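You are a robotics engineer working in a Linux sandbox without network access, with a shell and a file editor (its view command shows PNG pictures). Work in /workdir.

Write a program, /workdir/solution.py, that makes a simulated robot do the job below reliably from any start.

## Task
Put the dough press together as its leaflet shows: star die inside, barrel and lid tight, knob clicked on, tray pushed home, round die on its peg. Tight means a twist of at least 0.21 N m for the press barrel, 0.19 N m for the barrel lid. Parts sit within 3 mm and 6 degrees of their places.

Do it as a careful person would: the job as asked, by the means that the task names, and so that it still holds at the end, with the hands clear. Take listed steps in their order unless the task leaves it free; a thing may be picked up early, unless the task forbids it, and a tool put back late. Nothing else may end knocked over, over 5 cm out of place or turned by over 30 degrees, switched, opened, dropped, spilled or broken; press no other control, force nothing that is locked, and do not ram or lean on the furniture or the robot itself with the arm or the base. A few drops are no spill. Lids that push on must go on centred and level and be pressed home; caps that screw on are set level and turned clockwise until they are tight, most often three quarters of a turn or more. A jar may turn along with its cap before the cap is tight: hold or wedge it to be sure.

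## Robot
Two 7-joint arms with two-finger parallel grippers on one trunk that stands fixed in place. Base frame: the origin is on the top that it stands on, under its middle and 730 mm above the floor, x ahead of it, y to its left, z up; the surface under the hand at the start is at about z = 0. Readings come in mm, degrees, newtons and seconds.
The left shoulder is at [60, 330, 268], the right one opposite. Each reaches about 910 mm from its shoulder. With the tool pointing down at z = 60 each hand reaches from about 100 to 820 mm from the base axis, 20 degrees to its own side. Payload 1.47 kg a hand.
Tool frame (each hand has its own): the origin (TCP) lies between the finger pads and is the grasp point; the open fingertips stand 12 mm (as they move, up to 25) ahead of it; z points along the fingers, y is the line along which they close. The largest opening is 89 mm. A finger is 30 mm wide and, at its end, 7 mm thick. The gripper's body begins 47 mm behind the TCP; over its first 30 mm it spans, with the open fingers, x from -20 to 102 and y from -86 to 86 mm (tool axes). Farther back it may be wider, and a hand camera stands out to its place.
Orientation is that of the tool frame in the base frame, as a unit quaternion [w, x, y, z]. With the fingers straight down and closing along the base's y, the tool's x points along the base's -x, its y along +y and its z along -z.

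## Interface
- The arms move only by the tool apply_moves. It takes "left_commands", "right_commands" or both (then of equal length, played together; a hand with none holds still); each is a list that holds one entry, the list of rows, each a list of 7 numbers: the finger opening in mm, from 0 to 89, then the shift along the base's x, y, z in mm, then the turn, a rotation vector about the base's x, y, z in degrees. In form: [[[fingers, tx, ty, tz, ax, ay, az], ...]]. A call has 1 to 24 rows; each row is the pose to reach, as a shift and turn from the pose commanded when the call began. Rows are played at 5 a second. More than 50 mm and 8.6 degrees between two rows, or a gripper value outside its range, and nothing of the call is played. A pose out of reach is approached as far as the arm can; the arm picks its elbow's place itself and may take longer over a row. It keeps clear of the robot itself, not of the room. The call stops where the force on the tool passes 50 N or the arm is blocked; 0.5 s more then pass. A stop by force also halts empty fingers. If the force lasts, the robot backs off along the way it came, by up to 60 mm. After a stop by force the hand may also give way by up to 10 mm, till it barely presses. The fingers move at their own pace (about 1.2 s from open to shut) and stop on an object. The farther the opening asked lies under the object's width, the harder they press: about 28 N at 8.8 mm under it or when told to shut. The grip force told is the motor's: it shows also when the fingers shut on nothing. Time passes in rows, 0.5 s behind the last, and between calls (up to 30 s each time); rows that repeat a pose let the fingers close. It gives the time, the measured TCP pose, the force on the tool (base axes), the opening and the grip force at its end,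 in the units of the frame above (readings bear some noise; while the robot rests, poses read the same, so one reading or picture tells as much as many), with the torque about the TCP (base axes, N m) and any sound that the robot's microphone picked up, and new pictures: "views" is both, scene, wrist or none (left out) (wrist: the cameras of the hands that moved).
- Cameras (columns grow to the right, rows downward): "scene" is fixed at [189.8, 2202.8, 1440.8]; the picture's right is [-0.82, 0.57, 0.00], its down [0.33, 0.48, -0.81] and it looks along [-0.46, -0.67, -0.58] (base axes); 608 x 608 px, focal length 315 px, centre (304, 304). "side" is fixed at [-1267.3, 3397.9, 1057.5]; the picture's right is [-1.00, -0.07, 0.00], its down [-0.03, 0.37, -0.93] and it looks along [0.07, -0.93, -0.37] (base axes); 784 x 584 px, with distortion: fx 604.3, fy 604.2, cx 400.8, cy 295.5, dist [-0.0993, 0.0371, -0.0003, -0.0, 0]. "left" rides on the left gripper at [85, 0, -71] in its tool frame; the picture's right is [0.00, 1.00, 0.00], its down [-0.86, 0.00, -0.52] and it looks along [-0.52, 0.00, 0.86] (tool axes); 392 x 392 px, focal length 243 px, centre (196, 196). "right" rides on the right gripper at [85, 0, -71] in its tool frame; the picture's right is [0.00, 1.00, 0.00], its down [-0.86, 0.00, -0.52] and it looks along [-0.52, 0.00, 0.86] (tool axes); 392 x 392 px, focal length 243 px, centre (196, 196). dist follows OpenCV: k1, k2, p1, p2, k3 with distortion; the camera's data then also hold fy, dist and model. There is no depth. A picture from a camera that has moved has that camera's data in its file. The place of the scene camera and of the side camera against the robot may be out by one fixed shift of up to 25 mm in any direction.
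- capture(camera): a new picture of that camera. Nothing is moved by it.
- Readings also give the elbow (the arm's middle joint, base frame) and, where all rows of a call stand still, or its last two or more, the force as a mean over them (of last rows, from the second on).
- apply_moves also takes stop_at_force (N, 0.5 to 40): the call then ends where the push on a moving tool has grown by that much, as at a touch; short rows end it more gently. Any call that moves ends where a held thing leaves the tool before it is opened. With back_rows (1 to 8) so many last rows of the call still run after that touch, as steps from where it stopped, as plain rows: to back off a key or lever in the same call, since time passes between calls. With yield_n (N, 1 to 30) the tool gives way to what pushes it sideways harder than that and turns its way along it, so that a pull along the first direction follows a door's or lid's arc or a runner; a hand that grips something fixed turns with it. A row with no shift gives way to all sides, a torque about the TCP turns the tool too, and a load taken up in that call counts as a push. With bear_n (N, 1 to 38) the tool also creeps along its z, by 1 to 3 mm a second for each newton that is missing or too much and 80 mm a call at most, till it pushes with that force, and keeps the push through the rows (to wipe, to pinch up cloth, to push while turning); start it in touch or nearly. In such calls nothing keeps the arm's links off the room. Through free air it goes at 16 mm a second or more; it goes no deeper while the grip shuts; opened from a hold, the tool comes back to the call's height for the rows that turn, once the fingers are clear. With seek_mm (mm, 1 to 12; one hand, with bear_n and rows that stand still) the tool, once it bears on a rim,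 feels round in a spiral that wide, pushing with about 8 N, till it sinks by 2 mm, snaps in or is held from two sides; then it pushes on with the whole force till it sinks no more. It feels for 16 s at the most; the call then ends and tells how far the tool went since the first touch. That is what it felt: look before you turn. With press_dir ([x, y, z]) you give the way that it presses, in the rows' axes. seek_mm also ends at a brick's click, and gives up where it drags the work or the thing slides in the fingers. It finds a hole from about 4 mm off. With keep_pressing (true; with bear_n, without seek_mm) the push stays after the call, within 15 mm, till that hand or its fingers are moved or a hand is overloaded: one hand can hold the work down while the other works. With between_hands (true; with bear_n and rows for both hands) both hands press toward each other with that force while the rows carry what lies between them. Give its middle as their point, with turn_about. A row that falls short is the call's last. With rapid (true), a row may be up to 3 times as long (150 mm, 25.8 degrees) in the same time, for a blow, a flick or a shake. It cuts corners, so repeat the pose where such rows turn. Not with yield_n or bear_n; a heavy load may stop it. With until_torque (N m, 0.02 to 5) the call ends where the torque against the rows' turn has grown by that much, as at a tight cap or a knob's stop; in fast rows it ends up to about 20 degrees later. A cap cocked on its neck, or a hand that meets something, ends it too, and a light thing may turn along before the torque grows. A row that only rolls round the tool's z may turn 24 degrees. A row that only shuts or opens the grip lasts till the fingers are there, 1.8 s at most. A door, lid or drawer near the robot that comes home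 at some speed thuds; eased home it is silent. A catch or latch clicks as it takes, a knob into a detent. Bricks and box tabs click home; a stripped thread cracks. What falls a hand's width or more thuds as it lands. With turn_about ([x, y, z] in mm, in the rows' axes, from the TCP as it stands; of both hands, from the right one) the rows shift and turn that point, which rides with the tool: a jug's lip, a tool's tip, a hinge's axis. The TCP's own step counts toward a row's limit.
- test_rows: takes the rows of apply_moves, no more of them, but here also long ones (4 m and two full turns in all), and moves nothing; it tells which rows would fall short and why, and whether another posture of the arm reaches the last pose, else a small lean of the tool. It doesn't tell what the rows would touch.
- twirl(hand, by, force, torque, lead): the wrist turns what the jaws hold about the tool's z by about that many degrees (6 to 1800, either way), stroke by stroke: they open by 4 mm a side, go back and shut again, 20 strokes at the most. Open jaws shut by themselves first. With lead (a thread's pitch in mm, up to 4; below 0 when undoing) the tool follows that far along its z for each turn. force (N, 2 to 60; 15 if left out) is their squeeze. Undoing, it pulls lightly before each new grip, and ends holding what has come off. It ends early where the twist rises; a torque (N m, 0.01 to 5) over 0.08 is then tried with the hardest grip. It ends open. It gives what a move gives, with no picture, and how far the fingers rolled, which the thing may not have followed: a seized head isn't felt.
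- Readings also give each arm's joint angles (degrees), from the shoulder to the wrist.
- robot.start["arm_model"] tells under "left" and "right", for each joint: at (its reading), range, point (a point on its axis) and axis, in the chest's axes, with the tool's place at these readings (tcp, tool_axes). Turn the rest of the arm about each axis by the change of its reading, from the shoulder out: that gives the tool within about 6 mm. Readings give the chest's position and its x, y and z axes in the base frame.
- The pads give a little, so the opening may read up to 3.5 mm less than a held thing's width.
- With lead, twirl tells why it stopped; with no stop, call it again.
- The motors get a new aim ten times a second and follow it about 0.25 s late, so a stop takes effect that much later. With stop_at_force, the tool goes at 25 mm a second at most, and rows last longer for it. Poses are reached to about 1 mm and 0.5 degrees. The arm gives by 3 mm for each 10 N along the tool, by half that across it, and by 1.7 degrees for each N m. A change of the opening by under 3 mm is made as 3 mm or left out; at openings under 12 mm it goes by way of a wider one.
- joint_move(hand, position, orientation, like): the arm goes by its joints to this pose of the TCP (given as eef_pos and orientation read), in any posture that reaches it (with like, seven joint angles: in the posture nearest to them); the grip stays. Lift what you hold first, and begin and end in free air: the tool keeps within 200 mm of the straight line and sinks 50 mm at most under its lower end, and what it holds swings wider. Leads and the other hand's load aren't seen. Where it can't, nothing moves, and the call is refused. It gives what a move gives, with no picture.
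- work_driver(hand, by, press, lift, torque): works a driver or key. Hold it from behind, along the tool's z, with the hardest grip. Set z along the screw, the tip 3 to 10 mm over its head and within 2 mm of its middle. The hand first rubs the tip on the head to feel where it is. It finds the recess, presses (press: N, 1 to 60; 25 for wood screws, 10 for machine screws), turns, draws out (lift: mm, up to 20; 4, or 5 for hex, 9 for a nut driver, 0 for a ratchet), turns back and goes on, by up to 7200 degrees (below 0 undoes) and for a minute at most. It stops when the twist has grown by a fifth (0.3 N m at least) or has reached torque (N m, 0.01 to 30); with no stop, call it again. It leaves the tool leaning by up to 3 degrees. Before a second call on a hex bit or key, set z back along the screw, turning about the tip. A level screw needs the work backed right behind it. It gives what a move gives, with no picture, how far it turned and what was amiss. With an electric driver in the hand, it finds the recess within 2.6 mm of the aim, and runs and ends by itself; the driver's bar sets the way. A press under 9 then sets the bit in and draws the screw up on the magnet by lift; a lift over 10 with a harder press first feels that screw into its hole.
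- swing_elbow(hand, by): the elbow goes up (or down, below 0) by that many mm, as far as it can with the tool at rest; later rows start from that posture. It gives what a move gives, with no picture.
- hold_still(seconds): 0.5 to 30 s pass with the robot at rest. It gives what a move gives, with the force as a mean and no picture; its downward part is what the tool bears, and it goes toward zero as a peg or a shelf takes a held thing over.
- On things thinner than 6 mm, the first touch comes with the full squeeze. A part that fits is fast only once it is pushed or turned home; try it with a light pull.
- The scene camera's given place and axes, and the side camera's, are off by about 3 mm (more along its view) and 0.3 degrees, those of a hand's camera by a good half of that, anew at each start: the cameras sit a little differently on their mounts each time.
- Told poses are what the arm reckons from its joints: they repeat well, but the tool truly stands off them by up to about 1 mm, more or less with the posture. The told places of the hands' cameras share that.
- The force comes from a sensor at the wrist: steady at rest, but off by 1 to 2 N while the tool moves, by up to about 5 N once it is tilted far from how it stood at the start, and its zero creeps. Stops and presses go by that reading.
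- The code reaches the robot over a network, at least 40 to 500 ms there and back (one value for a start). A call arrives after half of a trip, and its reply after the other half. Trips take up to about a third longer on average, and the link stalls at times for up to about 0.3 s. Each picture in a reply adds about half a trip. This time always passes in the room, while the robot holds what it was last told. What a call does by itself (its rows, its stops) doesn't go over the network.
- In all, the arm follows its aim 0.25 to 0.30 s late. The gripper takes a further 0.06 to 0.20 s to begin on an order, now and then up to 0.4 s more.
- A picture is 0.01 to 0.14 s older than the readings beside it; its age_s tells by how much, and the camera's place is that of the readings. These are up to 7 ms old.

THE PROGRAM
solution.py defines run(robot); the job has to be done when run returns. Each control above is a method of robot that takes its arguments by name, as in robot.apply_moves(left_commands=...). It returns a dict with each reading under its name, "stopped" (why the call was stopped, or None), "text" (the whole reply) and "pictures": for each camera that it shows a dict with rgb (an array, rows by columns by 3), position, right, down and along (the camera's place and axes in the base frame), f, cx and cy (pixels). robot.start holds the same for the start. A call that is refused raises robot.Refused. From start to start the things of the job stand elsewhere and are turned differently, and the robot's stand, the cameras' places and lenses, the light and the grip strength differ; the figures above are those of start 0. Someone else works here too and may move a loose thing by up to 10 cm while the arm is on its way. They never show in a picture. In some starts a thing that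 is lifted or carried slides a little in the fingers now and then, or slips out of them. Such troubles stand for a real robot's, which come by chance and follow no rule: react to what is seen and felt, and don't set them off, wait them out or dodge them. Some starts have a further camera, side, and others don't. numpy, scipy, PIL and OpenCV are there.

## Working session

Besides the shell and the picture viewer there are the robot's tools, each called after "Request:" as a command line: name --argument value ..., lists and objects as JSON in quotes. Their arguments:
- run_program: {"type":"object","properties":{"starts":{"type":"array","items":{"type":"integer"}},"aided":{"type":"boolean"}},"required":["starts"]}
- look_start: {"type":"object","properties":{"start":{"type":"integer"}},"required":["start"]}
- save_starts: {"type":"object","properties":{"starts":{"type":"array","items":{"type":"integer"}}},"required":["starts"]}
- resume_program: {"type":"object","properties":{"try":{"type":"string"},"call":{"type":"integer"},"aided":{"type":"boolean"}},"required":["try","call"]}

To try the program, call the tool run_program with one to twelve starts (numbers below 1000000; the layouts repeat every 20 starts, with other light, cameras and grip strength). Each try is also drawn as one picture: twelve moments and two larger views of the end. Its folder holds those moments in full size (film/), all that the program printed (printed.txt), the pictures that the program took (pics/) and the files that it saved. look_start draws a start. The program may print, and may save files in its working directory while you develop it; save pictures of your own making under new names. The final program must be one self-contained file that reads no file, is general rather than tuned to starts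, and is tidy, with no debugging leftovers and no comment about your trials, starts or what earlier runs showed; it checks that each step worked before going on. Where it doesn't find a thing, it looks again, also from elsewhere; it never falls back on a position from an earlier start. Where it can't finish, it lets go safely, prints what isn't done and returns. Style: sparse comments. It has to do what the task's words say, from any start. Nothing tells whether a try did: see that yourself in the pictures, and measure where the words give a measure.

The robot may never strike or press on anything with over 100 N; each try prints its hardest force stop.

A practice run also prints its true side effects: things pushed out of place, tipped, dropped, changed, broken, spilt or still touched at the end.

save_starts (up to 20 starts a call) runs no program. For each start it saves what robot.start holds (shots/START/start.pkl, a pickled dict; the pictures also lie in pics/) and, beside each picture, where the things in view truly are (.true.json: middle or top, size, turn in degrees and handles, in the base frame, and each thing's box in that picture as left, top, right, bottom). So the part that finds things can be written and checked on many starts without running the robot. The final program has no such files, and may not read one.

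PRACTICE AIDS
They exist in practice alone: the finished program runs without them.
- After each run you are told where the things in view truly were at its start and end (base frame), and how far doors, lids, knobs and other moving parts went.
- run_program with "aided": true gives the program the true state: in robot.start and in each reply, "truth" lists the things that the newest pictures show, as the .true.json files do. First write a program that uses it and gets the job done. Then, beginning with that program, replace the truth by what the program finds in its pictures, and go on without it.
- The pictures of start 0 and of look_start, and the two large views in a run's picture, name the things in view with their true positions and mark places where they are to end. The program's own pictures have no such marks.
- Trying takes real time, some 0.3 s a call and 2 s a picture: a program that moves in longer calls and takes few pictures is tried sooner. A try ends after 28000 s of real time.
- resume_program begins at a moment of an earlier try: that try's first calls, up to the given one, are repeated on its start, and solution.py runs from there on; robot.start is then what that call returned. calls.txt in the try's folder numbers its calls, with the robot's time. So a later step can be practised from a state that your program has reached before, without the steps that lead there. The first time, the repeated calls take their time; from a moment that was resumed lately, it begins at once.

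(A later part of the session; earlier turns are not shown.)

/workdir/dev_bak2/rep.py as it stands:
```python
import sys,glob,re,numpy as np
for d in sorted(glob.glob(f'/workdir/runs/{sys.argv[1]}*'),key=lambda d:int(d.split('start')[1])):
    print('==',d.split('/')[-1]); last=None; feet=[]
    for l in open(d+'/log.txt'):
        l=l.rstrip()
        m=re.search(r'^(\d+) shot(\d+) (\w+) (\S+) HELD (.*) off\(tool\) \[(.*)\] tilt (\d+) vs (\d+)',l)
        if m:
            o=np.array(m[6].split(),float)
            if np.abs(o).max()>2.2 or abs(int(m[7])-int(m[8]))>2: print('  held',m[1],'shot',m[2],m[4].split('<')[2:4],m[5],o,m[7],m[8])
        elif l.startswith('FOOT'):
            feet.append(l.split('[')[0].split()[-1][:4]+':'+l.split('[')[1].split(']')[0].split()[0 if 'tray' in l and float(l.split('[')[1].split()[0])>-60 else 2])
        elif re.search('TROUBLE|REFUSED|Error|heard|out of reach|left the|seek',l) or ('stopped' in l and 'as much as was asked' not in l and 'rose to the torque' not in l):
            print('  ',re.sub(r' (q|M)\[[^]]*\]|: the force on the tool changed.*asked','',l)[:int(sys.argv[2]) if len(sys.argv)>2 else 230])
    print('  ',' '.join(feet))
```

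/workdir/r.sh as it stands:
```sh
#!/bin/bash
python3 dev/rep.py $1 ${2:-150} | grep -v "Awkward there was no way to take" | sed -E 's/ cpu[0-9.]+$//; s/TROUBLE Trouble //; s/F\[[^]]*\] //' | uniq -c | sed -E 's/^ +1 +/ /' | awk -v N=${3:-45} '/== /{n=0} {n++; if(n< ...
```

Request:
run_program --starts '[62,63,69,72,73,74,75,76,77,78,79,80]' --aided true

```text
start 62: the program ran to its end; ended at 656 s after 353 calls; force stops 0; side effects: none; picture: runs/032_start62/film.png
truly, at the start (base frame, mm): star die middle [215.0, 63.0, 6.0], turned -129.0 degrees; plunger middle [467.0, 272.0, 63.0], turned 31.0 degrees; catch tray middle [206.0, 205.0, 13.0], turned -65.0 degrees; round die middle [456.0, -203.0, 6.0], turned -140.0 degrees; press barrel middle [226.0, -77.0, 27.0], turned -98.0 degrees; barrel lid middle [364.0, 199.0, 10.0], turned -157.0 degrees; palm knob middle [289.0, -326.0, 15.0], turned 155.0 degrees; dough press leaflet middle [613.0, -34.0, 133.0], turned -89.0 degrees
truly, at the end (base frame, mm): plunger middle [370.0, 30.0, 159.0], turned -30.0 degrees; catch tray middle [348.0, 30.0, 25.0], turned 90.0 degrees; round die middle [340.0, -74.0, 18.0], turned -23.0 degrees; press barrel middle [370.0, 30.0, 127.0], turned 9.0 degrees; barrel lid middle [370.0, 30.0, 176.0], turned 149.0 degrees; palm knob middle [370.0, 30.0, 224.0], turned 126.0 degrees

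start 63: the program ran to its end; ended at 1104 s after 543 calls; force stops 0; side effects: none; picture: runs/032_start63/film.png
truly, at the start (base frame, mm): star die middle [320.0, 165.0, 6.0], turned 169.0 degrees; plunger middle [396.0, 80.0, 63.0], turned -175.0 degrees; catch tray middle [178.0, -199.0, 13.0], turned -34.0 degrees; round die middle [324.0, -15.0, 6.0], turned 162.0 degrees; press barrel middle [210.0, -549.0, 27.0], turned 18.0 degrees; barrel lid middle [415.0, -31.0, 10.0], turned -5.0 degrees; palm knob middle [260.0, -377.0, 15.0], turned -123.0 degrees; dough press leaflet middle [586.0, -180.0, 133.0], turned -92.0 degrees
truly, at the end (base frame, mm): star die middle [370.0, -170.0, 90.0], turned 143.0 degrees; plunger middle [370.0, -170.0, 159.0], turned -162.0 degrees; catch tray middle [348.0, -169.0, 25.0], turned 90.0 degrees; round die middle [340.0, -275.0, 18.0], turned -60.0 degrees; press barrel middle [370.0, -170.0, 127.0], turned 146.0 degrees; barrel lid middle [370.0, -170.0, 176.0], turned -47.0 degrees; palm knob middle [370.0, -170.0, 224.0], turned -99.0 degrees

start 69: the program ran to its end; ended at 880 s after 432 calls; force stops 0; side effects: none; picture: runs/032_start69/film.png
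truly, at the start (base frame, mm): star die middle [399.0, 177.0, 6.0], turned 110.0 degrees; plunger middle [468.0, 300.0, 63.0], turned -57.0 degrees; catch tray middle [192.0, 194.0, 13.0], turned -37.0 degrees; round die middle [67.0, -119.0, 6.0], turned 83.0 degrees; press barrel middle [348.0, -325.0, 27.0], turned -69.0 degrees; barrel lid middle [135.0, -26.0, 10.0], turned -168.0 degrees; palm knob middle [247.0, -374.0, 15.0], turned -60.0 degrees; dough press leaflet middle [568.0, -8.0, 133.0], turned -92.0 degrees
truly, at the end (base frame, mm): star die middle [320.0, 30.0, 90.0], turned 60.0 degrees; plunger middle [320.0, 30.0, 159.0], turned -61.0 degrees; catch tray middle [298.0, 29.0, 25.0], turned -90.0 degrees; round die middle [291.0, -74.0, 18.0], turned -21.0 degrees; press barrel middle [320.0, 30.0, 127.0], turned -162.0 degrees; barrel lid middle [320.0, 30.0, 176.0], turned -169.0 degrees; palm knob middle [320.0, 30.0, 224.0], turned 119.0 degrees

start 72: the program ran to its end; ended at 759 s after 417 calls; force stops 0; side effects: none; picture: runs/032_start72/film.png
truly, at the start (base frame, mm): star die middle [204.0, 182.0, 6.0], turned 35.0 degrees; plunger middle [332.0, 283.0, 63.0], turned 14.0 degrees; catch tray middle [183.0, 392.0, 13.0], turned -2.0 degrees; round die middle [225.0, -187.0, 6.0], turned -165.0 degrees; press barrel middle [206.0, -333.0, 27.0], turned -50.0 degrees; barrel lid middle [359.0, 114.0, 10.0], turned -62.0 degrees; palm knob middle [97.0, -10.0, 15.0], turned -119.0 degrees; dough press leaflet middle [524.0, 10.0, 133.0], turned -90.0 degrees; caddy handle middle [360.0, 530.0, 67.0], turned -90.0 degrees; dye pot middle [260.0, 520.0, 29.0], turned -90.0 degrees
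truly, at the end (base frame, mm): star die middle [270.0, 30.0, 90.0], turned -83.0 degrees; plunger middle [270.0, 29.0, 159.0], turned 12.0 degrees; catch tray middle [248.0, 30.0, 25.0], turned -91.0 degrees; round die middle [241.0, -74.0, 18.0], turned -162.0 degrees; press barrel middle [270.0, 30.0, 127.0], turned -132.0 degrees; barrel lid middle [270.0, 30.0, 176.0], turned -56.0 degrees; palm knob middle [270.0, 29.0, 224.0], turned -156.0 degrees

start 73: the program ran to its end; ended at 873 s after 438 calls; force stops 0; side effects: none; picture: runs/032_start73/film.png
truly, at the start (base frame, mm): star die middle [353.0, 249.0, 6.0], turned 170.0 degrees; plunger middle [428.0, -3.0, 63.0], turned 12.0 degrees; catch tray middle [115.0, 109.0, 13.0], turned 69.0 degrees; round die middle [421.0, 133.0, 6.0], turned -34.0 degrees; press barrel middle [361.0, -287.0, 27.0], turned 80.0 degrees; barrel lid middle [175.0, 231.0, 10.0], turned -35.0 degrees; palm knob middle [374.0, -103.0, 15.0], turned 178.0 degrees; dough press leaflet middle [574.0, 60.0, 133.0], turned -90.0 degrees; caddy handle middle [410.0, 580.0, 67.0], turned -90.0 degrees
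truly, at the end (base frame, mm): star die middle [320.0, 80.0, 90.0], turned -162.0 degrees; plunger middle [320.0, 80.0, 159.0], turned -16.0 degrees; catch tray middle [298.0, 80.0, 25.0], turned 90.0 degrees; round die middle [289.0, -24.0, 18.0], turned 89.0 degrees; press barrel middle [320.0, 80.0, 127.0], turned 165.0 degrees; barrel lid middle [320.0, 80.0, 176.0], turned -67.0 degrees; palm knob middle [320.0, 80.0, 224.0], turned 172.0 degrees

start 74: the program ran to its end; ended at 1088 s after 616 calls; force stops 0; side effects: none; picture: runs/032_start74/film.png
truly, at the start (base frame, mm): star die middle [244.0, -221.0, 6.0], turned 48.0 degrees; plunger middle [393.0, 120.0, 63.0], turned 127.0 degrees; catch tray middle [188.0, 257.0, 13.0], turned 165.0 degrees; press barrel middle [377.0, -359.0, 27.0], turned 128.0 degrees; barrel lid middle [452.0, 23.0, 10.0], turned 90.0 degrees; dough press leaflet middle [626.0, -94.0, 133.0], turned -90.0 degrees
truly, at the end (base frame, mm): plunger middle [370.0, -70.0, 159.0], turned 89.0 degrees; catch tray middle [348.0, -71.0, 25.0], turned 90.0 degrees; round die middle [340.0, -175.0, 18.0], turned -80.0 degrees; press barrel middle [370.0, -70.0, 127.0], turned -155.0 degrees; barrel lid middle [370.0, -70.0, 176.0], turned 64.0 degrees; palm knob middle [370.0, -70.0, 224.0], turned -5.0 degrees

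start 75: the program ran to its end; ended at 655 s after 333 calls; force stops 0; side effects: none; picture: runs/032_start75/film.png
truly, at the start (base frame, mm): star die middle [386.0, 374.0, 6.0], turned 175.0 degrees; plunger middle [114.0, 73.0, 63.0], turned -64.0 degrees; catch tray middle [213.0, 254.0, 13.0], turned -135.0 degrees; round die middle [146.0, -45.0, 6.0], turned 47.0 degrees; press barrel middle [355.0, -210.0, 27.0], turned 16.0 degrees; barrel lid middle [389.0, 214.0, 10.0], turned 136.0 degrees; palm knob middle [405.0, -110.0, 15.0], turned -47.0 degrees; dough press leaflet middle [571.0, 117.0, 133.0], turned -88.0 degrees; caddy handle middle [410.0, 580.0, 67.0], turned -90.0 degrees; dye pot middle [310.0, 570.0, 29.0], turned -90.0 degrees; pot lid middle [210.0, 570.0, 11.0], turned -90.0 degrees; dye pot middle [310.0, 670.0, 29.0], turned -90.0 degrees
truly, at the end (base frame, mm): star die middle [321.0, 80.0, 90.0], turned 83.0 degrees; plunger middle [320.0, 80.0, 159.0], turned -65.0 degrees; catch tray middle [298.0, 80.0, 25.0], turned 90.0 degrees; round die middle [290.0, -25.0, 18.0], turned -61.0 degrees; press barrel middle [320.0, 80.0, 127.0], turned 123.0 degrees; barrel lid middle [320.0, 80.0, 176.0], turned 132.0 degrees; palm knob middle [320.0, 80.0, 224.0], turned -3.0 degrees

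start 76: the program ran to its end; ended at 778 s after 404 calls; force stops 0; side effects: none; picture: runs/032_start76/film.png
truly, at the start (base frame, mm): star die middle [359.0, 107.0, 6.0], turned -49.0 degrees; plunger middle [189.0, -27.0, 63.0], turned -113.0 degrees; catch tray middle [96.0, 174.0, 13.0], turned -38.0 degrees; round die middle [323.0, -231.0, 6.0], turned 5.0 degrees; press barrel middle [256.0, -419.0, 27.0], turned -70.0 degrees; barrel lid middle [359.0, 217.0, 10.0], turned -73.0 degrees; palm knob middle [91.0, -117.0, 15.0], turned -162.0 degrees; dough press leaflet middle [574.0, -40.0, 133.0], turned -90.0 degrees
truly, at the end (base frame, mm): star die middle [321.0, -20.0, 90.0], turned -75.0 degrees; plunger middle [320.0, -20.0, 159.0], turned -95.0 degrees; catch tray middle [298.0, -21.0, 25.0], turned -90.0 degrees; round die middle [290.0, -124.0, 18.0], turned -4.0 degrees; press barrel middle [320.0, -20.0, 127.0], turned 156.0 degrees; barrel lid middle [320.0, -20.0, 176.0], turned -123.0 degrees; palm knob middle [320.0, -20.0, 224.0], turned -155.0 degrees

start 77: the program ran to its end; ended at 674 s after 388 calls; force stops 0; side effects: none; picture: runs/032_start77/film.png
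truly, at the start (base frame, mm): star die middle [256.0, -24.0, 6.0], turned -105.0 degrees; plunger middle [404.0, 165.0, 63.0], turned 13.0 degrees; catch tray middle [204.0, 202.0, 13.0], turned 51.0 degrees; round die middle [193.0, -113.0, 6.0], turned -29.0 degrees; press barrel middle [134.0, -1.0, 27.0], turned -146.0 degrees; barrel lid middle [319.0, 183.0, 10.0], turned -18.0 degrees; palm knob middle [301.0, -179.0, 15.0], turned 6.0 degrees; dough press leaflet middle [624.0, 10.0, 133.0], turned -90.0 degrees; caddy handle middle [460.0, 530.0, 67.0], turned -90.0 degrees; dye pot middle [360.0, 520.0, 29.0], turned -90.0 degrees
truly, at the end (base frame, mm): star die middle [370.0, 30.0, 90.0], turned -81.0 degrees; plunger middle [370.0, 30.0, 159.0], turned 29.0 degrees; catch tray middle [348.0, 29.0, 25.0], turned -90.0 degrees; round die middle [341.0, -74.0, 18.0], turned -120.0 degrees; press barrel middle [370.0, 30.0, 127.0], turned 127.0 degrees; barrel lid middle [370.0, 30.0, 176.0], turned -40.0 degrees; palm knob middle [370.0, 30.0, 224.0], turned -6.0 degrees

start 78: the program ran to its end; ended at 896 s after 384 calls; force stops 0; side effects: none; picture: runs/032_start78/film.png
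truly, at the start (base frame, mm): plunger middle [540.0, 352.0, 63.0], turned 108.0 degrees; catch tray middle [332.0, 215.0, 13.0], turned 15.0 degrees; press barrel middle [233.0, -243.0, 27.0], turned 99.0 degrees; barrel lid middle [187.0, 256.0, 10.0], turned 165.0 degrees; palm knob middle [442.0, -300.0, 15.0], turned 51.0 degrees; dough press leaflet middle [596.0, 35.0, 133.0], turned -90.0 degrees
truly, at the end (base frame, mm): plunger middle [370.0, 30.0, 159.0], turned 88.0 degrees; catch tray middle [348.0, 30.0, 25.0], turned 90.0 degrees; round die middle [341.0, -74.0, 18.0], turned -139.0 degrees; press barrel middle [370.0, 30.0, 127.0], turned 72.0 degrees; barrel lid middle [370.0, 30.0, 176.0], turned 10.0 degrees; palm knob middle [370.0, 30.0, 224.0], turned 140.0 degrees

start 79: the program ran to its end; ended at 852 s after 471 calls; force stops 0; side effects: none; picture: runs/032_start79/film.png
truly, at the start (base frame, mm): star die middle [231.0, 28.0, 6.0], turned -93.0 degrees; plunger middle [475.0, -40.0, 63.0], turned 179.0 degrees; catch tray middle [298.0, 234.0, 13.0], turned 29.0 degrees; round die middle [144.0, -196.0, 6.0], turned -119.0 degrees; press barrel middle [425.0, -199.0, 27.0], turned 40.0 degrees; barrel lid middle [482.0, 299.0, 10.0], turned 162.0 degrees; palm knob middle [365.0, -338.0, 15.0], turned 42.0 degrees; dough press leaflet middle [608.0, 29.0, 133.0], turned -91.0 degrees
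truly, at the end (base frame, mm): plunger middle [370.0, 30.0, 159.0], turned 155.0 degrees; catch tray middle [348.0, 31.0, 25.0], turned -90.0 degrees; round die middle [341.0, -74.0, 18.0], turned -66.0 degrees; press barrel middle [370.0, 30.0, 127.0], turned -157.0 degrees; barrel lid middle [370.0, 30.0, 176.0], turned 98.0 degrees; palm knob middle [370.0, 30.0, 224.0], turned 43.0 degrees

start 80: the program ran to its end; ended at 594 s after 325 calls; force stops 0; side effects: none; picture: runs/032_start80/film.png
truly, at the start (base frame, mm): star die middle [334.0, 78.0, 6.0], turned -93.0 degrees; plunger middle [592.0, 159.0, 63.0], turned -108.0 degrees; catch tray middle [355.0, 174.0, 13.0], turned 66.0 degrees; round die middle [313.0, -283.0, 6.0], turned 31.0 degrees; press barrel middle [218.0, -258.0, 27.0], turned -98.0 degrees; barrel lid middle [182.0, -82.0, 10.0], turned 133.0 degrees; palm knob middle [368.0, -412.0, 15.0], turned -84.0 degrees; dough press leaflet middle [591.0, -112.0, 133.0], turned -90.0 degrees
truly, at the end (base frame, mm): plunger middle [370.0, -70.0, 159.0], turned -166.0 degrees; catch tray middle [349.0, -71.0, 25.0], turned -90.0 degrees; round die middle [340.0, -174.0, 18.0], turned 44.0 degrees; press barrel middle [370.0, -70.0, 127.0], turned 15.0 degrees; barrel lid middle [370.0, -70.0, 176.0], turned 132.0 degrees; palm knob middle [370.0, -70.0, 224.0], turned 4.0 degrees
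```

```bash
cd /workdir; ./r.sh 032 140 30 | grep -v "held thing left\|the held th" | cut -c1-150; grep -l leant runs/032*/log.txt
```

```text
 == 032_start62
 249 t498.3 l leg<follow<travel<fetch<start_tray  p[272.6 196.9 114. ] tilt20.2 w42.5/0.1 like-err8 !! stopped (left hand):
 the catch tray slipped out of the fingers
 EXAMINE catch tray [227.8 194.4  13. ] tilt 0 truth ([229.0, 194.0, 13.0], 0)
 (-0.3) (-0.6) (-0.2) (-0.1) (0.5) snap (-0.7) (-0.1) push -59.4 True  (-0.2) t 656.3 cpu 27 calls 353
 == 032_start63
 89 t162.4 r rise<pick<move<straighten<fetch  p[ 241.7 -539.    96.6] tilt45.0 w32.8/0.0 !! stopped in row 4 (right hand): 
 the press barrel slipped out of the fingers
 EXAMINE press barrel [ 239.1 -543.9   26.8] tilt 95 truth ([239.0, -544.0, 27.0], 95)
 EXAMINE press barrel [ 400.2 -519.4   52.5] tilt 0 truth ([400.0, -519.0, 53.0], 0)
 349 t749.3 r leg<follow<travel<fetch<start_tray  p[ 221.7 -219.4  176.3] tilt14.5 w42.0/0.2 like-err6 !! heard: thud | stoppe
 the catch tray slipped out of the fingers
 EXAMINE catch tray [ 195.2 -388.4   12. ] tilt 180 truth ([196.0, -389.0, 13.0], 180)
 MEETING [ 340.2 -151.8  362.6]
 EXAMINE catch tray [400.1 159.5  13. ] tilt 0 truth ([400.0, 160.0, 13.0], 0)
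 488 t1004.9 r leg<follow<travel<fetch<lower  p[243.9 117.3 205.3] tilt9.1 w29.3/0.0 like-err16 !! stopped (right hand): th
 the round die slipped out of the fingers
 EXAMINE round die [240.2 124.3   6. ] tilt 0 truth ([240.0, 124.0, 6.0], 0)
 (0.3) (-0.1) (0.1) (0.0) (0.7) snap (-0.3) (-0.4) push -54.3 True  (0.4) t 1104.2 cpu 64 calls 543
 == 032_start69
 EXAMINE press barrel [ 348.  -324.8   26.8] tilt 95 truth ([348.0, -325.0, 27.0], 95)
 EXAMINE press barrel [ 399.8 -358.9   52.5] tilt 0 truth ([400.0, -359.0, 53.0], 0)
 (0.3) (-0.3) (0.0) (-0.1) (0.5) snap (-0.2) (0.2) push -75.0 True  (0.1) t 879.7 cpu 46 calls 432
 == 032_start72
 (0.0) (-0.2) (0.3) (0.3) (0.4) snap (-0.6) (0.7) push -75.3 True  (0.2) t 759.3 cpu 39 calls 417
 == 032_start73
 291 t615.5 r leg<follow<travel<fetch<start_tray  p[152.5 104.4 111.4] tilt1.8 w41.6/0.1 like-err3 !! stopped (right hand):
 the catch tray slipped out of the fingers
 EXAMINE catch tray [107.8  99.9  13. ] tilt 0 truth ([108.0, 99.0, 13.0], 0)
 EXAMINE catch tray [ 56.4 176.3  13. ] tilt 0 truth ([56.0, 176.0, 13.0], 0)
 (1.1) (-1.2) (-1.1) (-0.8) (-0.3) snap (-1.4) (1.0) push -48.9 True  (0.9) t 873.2 cpu 48 calls 438
 == 032_start74
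 109 t175.6 r leg<follow<travel<set_down<move  p[ 425.  -397.4  131.5] tilt48.9 w32.9/0.1 like-err27 !! stopped (right hand
 the press barrel slipped out of the fingers
 EXAMINE press barrel [ 361.8 -585.6   26.8] tilt 95 truth ([362.0, -586.0, 27.0], 95)
 EXAMINE press barrel [ 478.6 -439.    26.8] tilt 95 truth ([479.0, -440.0, 27.0], 95)
 EXAMINE press barrel [ 440.  -438.7   52.5] tilt 0 truth ([440.0, -439.0, 53.0], 0)
 333 t639.1 r leg<follow<travel<fetch<lower  p[ 393.8 -123.5  260.2] tilt0.6 w26.7/0.0 like-err10 !! stopped (right hand): 
 the palm knob slipped out of the fingers
 EXAMINE palm knob [ 379.2 -264.8   15. ] tilt 180 truth ([380.0, -265.0, 10.0], 180)
 MEETING [330.   20.6 322.7]
 REFUSED leg<follow<travel<turn_over<straighten it found no way there; nothing moved
 TROUBLE Refusal joint_move was refused: it found no way there; nothing moved
 REFUSED leg<follow<travel<turn_over<straighten it found no way there; nothing moved
 TROUBLE Refusal joint_move was refused: it found no way there; nothing moved
 REFUSED leg<follow<travel<turn_over<straighten it found no way there; nothing moved
 TROUBLE Refusal joint_move was refused: it found no way there; nothing moved
 EXAMINE palm knob [ 472.6 -439.3   15. ] tilt 0 truth ([473.0, -440.0, 15.0], 0)
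 held 427 shot 73 ['check_hold', 'fetch'] palm knob [-0.9 -0.1 -1.4] 4 0
 held 432 shot 74 ['check_hold', 'lower'] palm knob [-0.2 -0.  -1.2] 4 0
 536 t971.1 r leg<follow<travel<fetch<lower  p[ 395.5 -247.7  100.5] tilt0.3 w29.1/0.0 like-err45 !! stopped (right hand): 
 the round die slipped out of the fingers
 EXAMINE round die [ 404.6 -267.7    6. ] tilt 0 truth ([405.0, -268.0, 6.0], 0)
 565 t1011.9 r rise<pick<fetch<lower<drop_in  p[ 404.5 -267.8   91.6] tilt0.4 w28.8/0.1 !! stopped in row 4 (right hand): t
 the round die slipped out of the fingers
 EXAMINE round die [ 406.1 -269.8    6. ] tilt 0 truth ([406.0, -270.0, 6.0], 0)
 (0.2) (-0.1) (0.0) (-0.3) (1.0) snap (-0.5) (0.1) push -21.5 True  (0.2) t 1087.5 cpu 69 calls 613
 == 032_start75
 (0.2) (0.2) (0.2) (0.4) (0.7) snap (-0.4) (0.4) push -72.4 True  (0.3) t 654.5 cpu 22 calls 333
 == 032_start76
 held 344 shot 52 ['check_hold', 'start_tray'] catch tray [ 0.9  0.1 -3.6] 0 0
 (0.0) (-0.5) (-0.2) (-0.1) (0.6) snap (-0.3) (0.2) push -78.5 True  (0.2) t 778.1 cpu 40 calls 404
 == 032_start77
 107 t158.2 r rise<pick<move<straighten<fetch  p[ 438.5 -307.4   97.4] tilt45.0 w32.4/0.1 !! stopped in row 4 (right hand):
 the press barrel slipped out of the fingers
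 EXAMINE press barrel [ 448.3 -301.8   26.8] tilt 95 truth ([449.0, -303.0, 27.0], 95)
 EXAMINE press barrel [ 439.9 -318.8   52.5] tilt 0 truth ([441.0, -319.0, 53.0], 0)
 held 324 shot 54 ['check_hold', 'fetch'] catch tray [ 2.2 -0.3  9.5] 0 0
 (0.4) (-0.6) (-0.4) (-0.3) (1.0) snap (-0.1) (0.3) push -57.0 True  (0.4) t 673.6 cpu 32 calls 388
 == 032_start78
 (-0.1) (0.5) (0.8) (0.8) (0.9) snap (-0.6) (0.2) push -57.5 True  (0.2) t 895.7 cpu 44 calls 384
 == 032_start79
 105 t165.8 l rise<pick<move<straighten<fetch  p[ 429.5 -190.5  171.1] tilt46.1 w32.8/0.2 !! heard: thud | stopped in row 7
 the press barrel slipped out of the fingers
 EXAMINE press barrel [ 442.6 -161.5   26.8] tilt 95 truth ([442.0, -162.0, 27.0], 95)
 EXAMINE press barrel [201.3 -79.7  26.8] tilt 95 truth ([200.0, -80.0, 27.0], 95)
 EXAMINE press barrel [400.4 399.3  52.5] tilt 0 truth ([400.0, 399.0, 53.0], 0)
 417 t769.9 r leg<follow<travel<fetch<lower  p[354.5 -88.4 102.1] tilt0.2 w28.8/0.1 like-err12 !! stopped (right hand): the
 the round die slipped out of the fingers
 EXAMINE round die [372.5 -97.2  18. ] tilt 0 truth ([372.0, -98.0, 18.0], 0)
 (0.4) (-0.1) (0.1) (0.1) (1.1) snap (0.0) (0.9) push -65.3 True  (0.6) t 852.3 cpu 45 calls 471
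 == 032_start80
 (0.0) (-0.2) (-0.2) (0.0) (0.7) snap (-0.4) (0.4) push -45.8 True  (0.2) t 593.8 cpu 23 calls 325
```

```bash
cd /workdir && cat build.sh && cat r.sh && wc -l dev/p*.py && ls runs | tail -5
```

```text
#!/bin/bash
cd /workdir
if [ "$1" = final ]; then cat dev/p[0-9]_*.py > solution.py; else cat dev/p[0-9]_*.py dev/dbg.py > solution.py; fi
python3 -m py_compile solution.py && wc -l solution.py
#!/bin/bash
python3 dev/rep.py $1 ${2:-150} | grep -v "Awkward there was no way to take" | sed -E 's/ cpu[0-9.]+$//; s/TROUBLE Trouble //; s/F\[[^]]*\] //' | uniq -c | sed -E 's/^ +1 +/ /' | awk -v N=${3:-45} '/== /{n=0} {n++; if(n<N || /cpu.*calls/) print}'
   90 dev/p0_head.py
  123 dev/p1_shapes.py
  128 dev/p2_vision.py
  191 dev/p3_arm.py
  359 dev/p4_motion.py
  188 dev/p5_find.py
  194 dev/p6_look.py
  331 dev/p7_hands.py
  314 dev/p8_job.py
 1918 total
032_start76
032_start77
032_start78
032_start79
032_start80
```

```bash
cd /workdir && cat dev/p0_head.py dev/p1_shapes.py dev/p2_vision.py
```

```text
"""Assemble the dough press in the leaflet's order, guided by the two wrist cameras and by touch."""
import itertools
from contextlib import suppress
from dataclasses import dataclass

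import cv2
import numpy as np
from scipy.ndimage import map_coordinates
from scipy.optimize import least_squares
from scipy.spatial.transform import Rotation

X, Y, Z = np.eye(3)
HANDS = ("left", "right")
DOWN = np.diag([-1.0, 1.0, -1.0])
CAMERA_AT = np.array([85.0, 0.0, -71.0])
CAMERA_ALONG = np.array([-0.515, 0.0, 0.857])


class Trouble(Exception):
    """A step went wrong; it may be tried again."""


class Awkward(Trouble):
    """A part can't be taken as needed where it is."""


class Refusal(Trouble):
    """The robot would not take a call."""


class Blocked(Trouble):
    """An arm has no clear way."""


class Missing(Trouble):
    """A part is nowhere to be seen."""


def turn(axis, degrees):
    return Rotation.from_rotvec(np.radians(degrees) * np.asarray(axis, float)).as_matrix()


def rotvec(R):
    return np.degrees(Rotation.from_matrix(R).as_rotvec())


def norm(v):
    return np.linalg.norm(v, axis=-1)


def heading(v):
    return float(np.degrees(np.arctan2(v[1], v[0])))


def wrap(angle, period=360.0):
    return (angle + period / 2) % period - period / 2


def tip_reach(opening):
    """How far the fingertips stand ahead of the TCP."""
    return float(np.interp(opening, [0, 12, 25, 43, 56, 70, 89], [24.2, 25.0, 25.0, 23.8, 21.5, 18.4, 12.4]))


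@dataclass
class Pose:
    p: np.ndarray
    R: np.ndarray

    def __mul__(self, other):
        return Pose(self.at(other.p), self.R @ other.R)

    def at(self, points):
        return np.asarray(points, float) @ self.R.T + self.p

    def inverse(self):
        return Pose(-self.p @ self.R, self.R.T)

    def shifted(self, by):
        return Pose(self.p + by, self.R)

    def backed(self, by):
        return self.shifted(-by * self.R[:, 2])

    @property
    def tilt(self):
        return float(np.degrees(np.arccos(np.clip(self.R[2, 2], -1, 1))))


def upright(x=0.0, y=0.0, yaw=0.0, z=0.0):
    return Pose(np.array([x, y, z], float), turn(Z, yaw))


# Shapes, each a list of convex pieces in the part's own frame (origin under its foot, z up)

def lathe(*rings):
    a = np.linspace(0, 2 * np.pi, 40, endpoint=False)
    return np.vstack([np.c_[r * np.cos(a), r * np.sin(a), np.full(len(a), z)] for r, z in rings])


def slab(x0, x1, y0, y1, z0, z1, corner=0.0):
    points = []
    for k, (x, y) in enumerate([(x1 - corner, y1 - corner), (x0 + corner, y1 - corner),
                                (x0 + corner, y0 + corner), (x1 - corner, y0 + corner)]):
        for a in np.radians(90 * k + np.linspace(0, 90, 4 if corner else 1)):
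            points += [[x + corner * np.cos(a), y + corner * np.sin(a), z] for z in (z0, z1)]
    return np.array(points)


def spokes(*radii):
    return np.stack([lathe((r, 0))[::2] for r in np.linspace(*radii, 12)], 1)


@dataclass
class Part:
    """lies: the tilts at which it can rest; face: its flat top; cavity: lines across the rim of its open side."""
    colour: str
    pieces: list
    width: float
    height: float
    lies: tuple
    face: np.ndarray = None
    cavity: np.ndarray = None

    @property
    def middle(self):
        return self.height / 2 * Z

    @property
    def points(self):
        return np.vstack([(p + np.roll(p, len(p) * k // 8, 0))[::7] / 2 for p in self.pieces for k in (0, 1, 2, 4)])

    def at(self, pose):
        return [pose.at(piece) for piece in self.pieces]

    def lowest(self, pose):
        return np.vstack(self.at(pose))[:, 2].min()

    def resting(self, R):
        """Its pose on the table, turned so, with its middle over the origin."""
        return Pose(-R @ self.middle * [1, 1, 0] - self.lowest(Pose(0 * Z, R)) * Z, R)


STAR_DIE, BARREL, PLUNGER, LID, KNOB, TRAY, ROUND_DIE = STEPS = (
    "star die", "press barrel", "plunger", "barrel lid", "palm knob", "catch tray", "round die")
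DIE = [lathe((20.6, 0), (21.2, 11))], 43, 12, (0, 90), lathe((21.2, 11))
PARTS = {
    STAR_DIE: Part("yellow", *DIE),
    BARREL: Part("orange", [lathe((29.4, 0), (29.4, 24)), lathe((23, 10), (23, 85)), lathe((22, 80), (22, 104))],
                 47, 105, (0, 95, 180)),
    PLUNGER: Part("red", [lathe((12, 0), (16.7, 3.7), (17, 15.5)), lathe((5.6, 5), (5.6, 112)),
                          lathe((4, 100), (4, 123), (2, 125))], 12, 125, (0, 96)),
    LID: Part("purple", [lathe((28, 0), (27.8, 17), (27.2, 19.5))], 56, 20, (0, 90, 180), lathe((26, 19.5)),
              spokes(26, 16)),
    KNOB: Part("red", [lathe((12, 0), (18, 4), (19.7, 10), (20.2, 15), (19.5, 20), (16.5, 25), (10, 28.3), (3, 30))],
               41, 30, (0, 109, 170)),
    TRAY: Part("yellow", [np.vstack([slab(-57.3, 57.3, -27.8, 27.8, 24, 25, 7.5), slab(-55.2, 55.2, -27.6, 27.6, 0, 1, 7.5)])],
               56, 26, (0, 90, 180), slab(-57.3, 57.3, -27.8, 27.8, 25, 25, 7.5),
               np.array([np.linspace([x, 26 * s, 26], [x, 10 * s, 26], 12) for x in range(-40, 41, 10) for s in (1, -1)])),
    ROUND_DIE: Part("green", *DIE),
}


def resting_poses(name):
    part = PARTS[name]
    turns = [turn(Y, tilt) for tilt in part.lies] + [turn(X, 90)] * (name == TRAY)
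    return [part.resting(R) for R in turns]


def settled(name, pose):
    """The pose on the table that the part takes by turning as little as it can."""
    up = pose.R[2]
    ups = [turn(Z, heading(up)) @ turn(Y, tilt) @ Z for tilt in PARTS[name].lies]
    nearest = max([X, -X, Y, -Y, Z, -Z] if name == TRAY else ups, key=up.dot)
    axis = np.cross(nearest, up)
    return PARTS[name].resting(pose.R @ turn(axis / max(norm(axis), 1e-9), np.degrees(np.arcsin(norm(axis)))))


# The stand's frame: origin on the table under the neck, x toward the leaflet
PLATE_TOP, DECK_TOP, NECK_TOP, PEG_TOP = 12.0, 72.0, 87.0, 40.0
PEG = np.array([-30.0, -104.0, 0.0])
STAND = [slab(-83.7, 58.5, -142.7, 74.0, 0.5, 10.2, 4.5), slab(-82.2, 57.0, -141.2, 72.5, 0, 11.7, 3.5),
         slab(-35, 41, -62.2, 63.2, 64.5, 72.1), lathe((25.5, 72), (25.5, NECK_TOP)),
         slab(-32, 38, 46, 58, 12, 72), slab(-32, 38, -58, -46, 12, 72)]
FITTINGS = [lathe((4, 0), (4, PEG_TOP)) + PEG, slab(-78, 41, 29, 38, 12, 20), slab(-78, 41, -38, -29, 12, 20)]
# Keep-out zone over the other kit on the bench
NEXT_KIT = [slab(-142, -40, 458, 1200, 0, 24), slab(-40, 60, 461, 1200, 0, 62), slab(60, 140, 475, 1200, 0, 138),
            slab(140, 400, 480, 1200, 0, 280)]


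@dataclass
class Seat:
    """Where a part's foot ends up in the stand's frame.

    entry: the foot's height where the part first meets the press; slack: how far over its place it may be let go;
    feeler: the opening with which the fingertips can feel its top."""
    x: float
    y: float
    z: float
    entry: float
    slack: float = 2.0
    feeler: float = 0.0

    def pose(self, yaw=0.0):
        return upright(self.x, self.y, yaw, self.z)


SEATS = {STAR_DIE: Seat(0, 0, 84, NECK_TOP), BARREL: Seat(0, 0, 75, 96, 7.5, 34), PLUNGER: Seat(0, 0, 96, 180, 15),
         LID: Seat(0, 0, 166, 221, 7.5, 30), KNOB: Seat(0, 0, 209, 221, 7), TRAY: Seat(-22, 0, PLATE_TOP, 20),
         ROUND_DIE: Seat(*PEG[:2], PLATE_TOP, PEG_TOP, 10, 18)}

# The leaflet's frame: origin under the middle of its foot; it leans back by 30 degrees
LEAN = np.tan(np.radians(30))
LEAFLET_PLAN = np.array([[LEAN * z, y, z] for y in (-152, -48) for z in (14, 75)])


# Vision

HUES = {"red": (2, 11), "orange": (22, 9), "yellow": (45, 11), "green": (133, 25),
        "blue": (222, 14), "purple": (265, 18)}


@dataclass
class Blob:
    """beside: which outline points have another colour next to them; hidden: the share of the outline out of view."""
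    area: int
    centre: np.ndarray
    outline: np.ndarray
    beside: np.ndarray
    hidden: float


class View:
    """One wrist picture: its camera, its coloured blobs and their sub-pixel outlines. The screens may hide things."""

    def __init__(self, picture, tool, opening, fix=None, screens=()):
        axes = np.array([picture["right"], picture["down"], picture["along"]], float).T
        self.told = Pose(np.array(picture["position"], float), Rotation.from_matrix(axes).as_matrix())
        self.camera = self.told * fix if fix else self.told
        self.f, self.middle = float(picture["f"]), np.array([picture["cx"], picture["cy"]]) - 0.5
        self.tool = tool
        rgb = np.asarray(picture["rgb"], np.float32)[..., :3]
        top = rgb.max(2)
        grey = rgb[(top - rgb.min(2) < 0.3 * top) & (top > 50) & (top < 250)]
        if len(grey) > 500:
            rgb = rgb / np.median(grey / grey.mean(1, keepdims=True), 0) * (160 / np.percentile(grey, 70))
        self.rgb = cv2.GaussianBlur(rgb.astype(np.float32), (0, 0), 0.7)
        self.hue, self.saturation, self.value = cv2.split(cv2.cvtColor(self.rgb, cv2.COLOR_RGB2HSV))
        self.coloured = (self.saturation > 0.3) & (self.saturation * self.value > 16)
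        self.blind = self.finger_mask(opening)
        self.screens, self.screened = screens, self.paint(screens)
        self.cache = {}

    def project(self, points, camera=None):
        c = camera or self.camera
        d = (np.asarray(points, float) - c.p) @ c.R
        return self.middle + self.f * d[..., :2] / np.maximum(d[..., 2:], 8.0)

    def ray(self, pixel):
        way = self.camera.R @ np.r_[(pixel - self.middle) / self.f, 1]
        return way / norm(way)

    def on_level(self, pixel, z):
        way = self.ray(pixel)
        return self.camera.p + way * (z - self.camera.p[2]) / min(way[2], -0.02)

    def scale(self, point):
        """Millimetres to a pixel at this point."""
        return norm(point - self.camera.p) / self.f

    def sample(self, image, points):
        pixels = self.project(points)
        return map_coordinates(image.astype(float), [pixels[..., 1], pixels[..., 0]], order=1, mode="nearest")

    def paint(self, pieces):
        mask = np.zeros(self.hue.shape, np.uint8)
        for piece in pieces:
            hull = cv2.convexHull(np.clip(self.project(piece), -4000, 4000).astype(np.float32))
            cv2.fillConvexPoly(mask, np.round(hull * 8).astype(np.int32), 1, shift=3)
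        return mask > 0

    def finger_mask(self, opening):
        tip, g = tip_reach(opening), opening / 2
        pieces = [slab(-16, 16, g, g + 8, tip - 15, tip), slab(-16, 16, g, g + 15, tip - 52, tip - 13),
                  slab(-16, 16, g - 3, g + 25, tip - 75, tip - 45), slab(-9, 9, g, g + 48, tip - 90, tip - 55)]
        near = self.paint([self.tool.at(p * [1, s, 1]) for p in pieces for s in (1, -1)])
        near = cv2.dilate(near.astype(np.uint8), np.ones((17, 17), np.uint8)) > 0
        dark = (self.value < 62) & (self.saturation * self.value < 14)
        mask = (near & dark).astype(np.uint8)
        mask = cv2.dilate(cv2.morphologyEx(mask, cv2.MORPH_OPEN, np.ones((3, 3), np.uint8)), np.ones((9, 9), np.uint8))
        mask[:3], mask[-14:], mask[:, :3], mask[:, -3:] = 1, 1, 1, 1
        return mask > 0

    def mask(self, colour):
        hue, spread = HUES[colour]
        return self.coloured & (np.abs(wrap(self.hue - hue)) < spread)

    def blobs(self, colour):
        if colour not in self.cache:
            mask = cv2.morphologyEx(self.mask(colour).astype(np.uint8), cv2.MORPH_OPEN, np.ones((3, 3), np.uint8))
            contours, _ = cv2.findContours(mask, cv2.RETR_EXTERNAL, cv2.CHAIN_APPROX_NONE)
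            self.cache[colour] = [self.blob(c[:, 0]) for c in contours
                                  if cv2.contourArea(c) >= 30 and not self.is_shade(c, colour)]
        return self.cache[colour]

    def is_shade(self, contour, colour):
        """Whether this is only a darker or lighter patch on something of the next colour."""
        ring = cv2.drawContours(np.zeros(self.hue.shape, np.uint8), [contour], 0, 1, 7)
        ring = (cv2.drawContours(ring, [contour], 0, 0, -1) > 0) & ~self.blind & ~self.mask(colour)
        akin = ring & (self.saturation > 0.6) & (np.abs(wrap(self.hue - HUES[colour][0])) < 25)
        return akin.sum() > 0.4 * ring.sum()

    def blob(self, contour):
        points = contour.astype(float)
        moments = cv2.moments(contour)
        centre = np.array([moments["m10"], moments["m01"]]) / moments["m00"]
        along = np.roll(points, -3, 0) - np.roll(points, 3, 0)
        out = np.c_[-along[:, 1], along[:, 0]] / np.maximum(norm(along), 1e-6)[:, None]
        steps = np.arange(-4.0, 3.6, 0.5)
        line = points[:, None] + steps[:, None] * out[:, None]
        rgb = np.stack([map_coordinates(self.rgb[..., k], [line[..., 1], line[..., 0]], order=1, mode="nearest")
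                        for k in range(3)], -1)
        chroma = rgb - rgb.mean(-1, keepdims=True)
        inner, outer = chroma[:, :4].mean(1), chroma[:, -2:].mean(1)
        contrast = norm(inner - outer)
        level = np.einsum("nsk,nk->ns", chroma - outer[:, None], inner - outer) / np.maximum(contrast, 1)[:, None] ** 2
        edge = steps[3] + 0.5 * (np.clip((level[:, 3:] - 0.2) / 0.6, 0, 1).sum(1) - 0.5)
        seen = ~self.blind[contour[:, 1], contour[:, 0]]
        good = seen & (contrast > 8)
        return Blob(int(moments["m00"]), centre, (points + edge[:, None] * out)[good], norm(outer[good]) > 20,
                    1 - seen.mean())

    def misfit(self, pixels, pieces, camera=None):
        """Signed distance, in pixels, from the silhouette of these pieces."""
        best = np.full(len(pixels), np.inf)
        for piece in pieces:
            flat = self.project(piece, camera)
            hull = flat[cv2.convexHull(flat.astype(np.float32), returnPoints=False)[:, 0]]
            edges = np.roll(hull, -1, 0) - hull
            normals = np.c_[edges[:, 1], -edges[:, 0]] / np.maximum(norm(edges), 1e-9)[:, None]
            best = np.minimum(best, (pixels @ normals.T - (hull * normals).sum(1)).max(1))
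        return best
```

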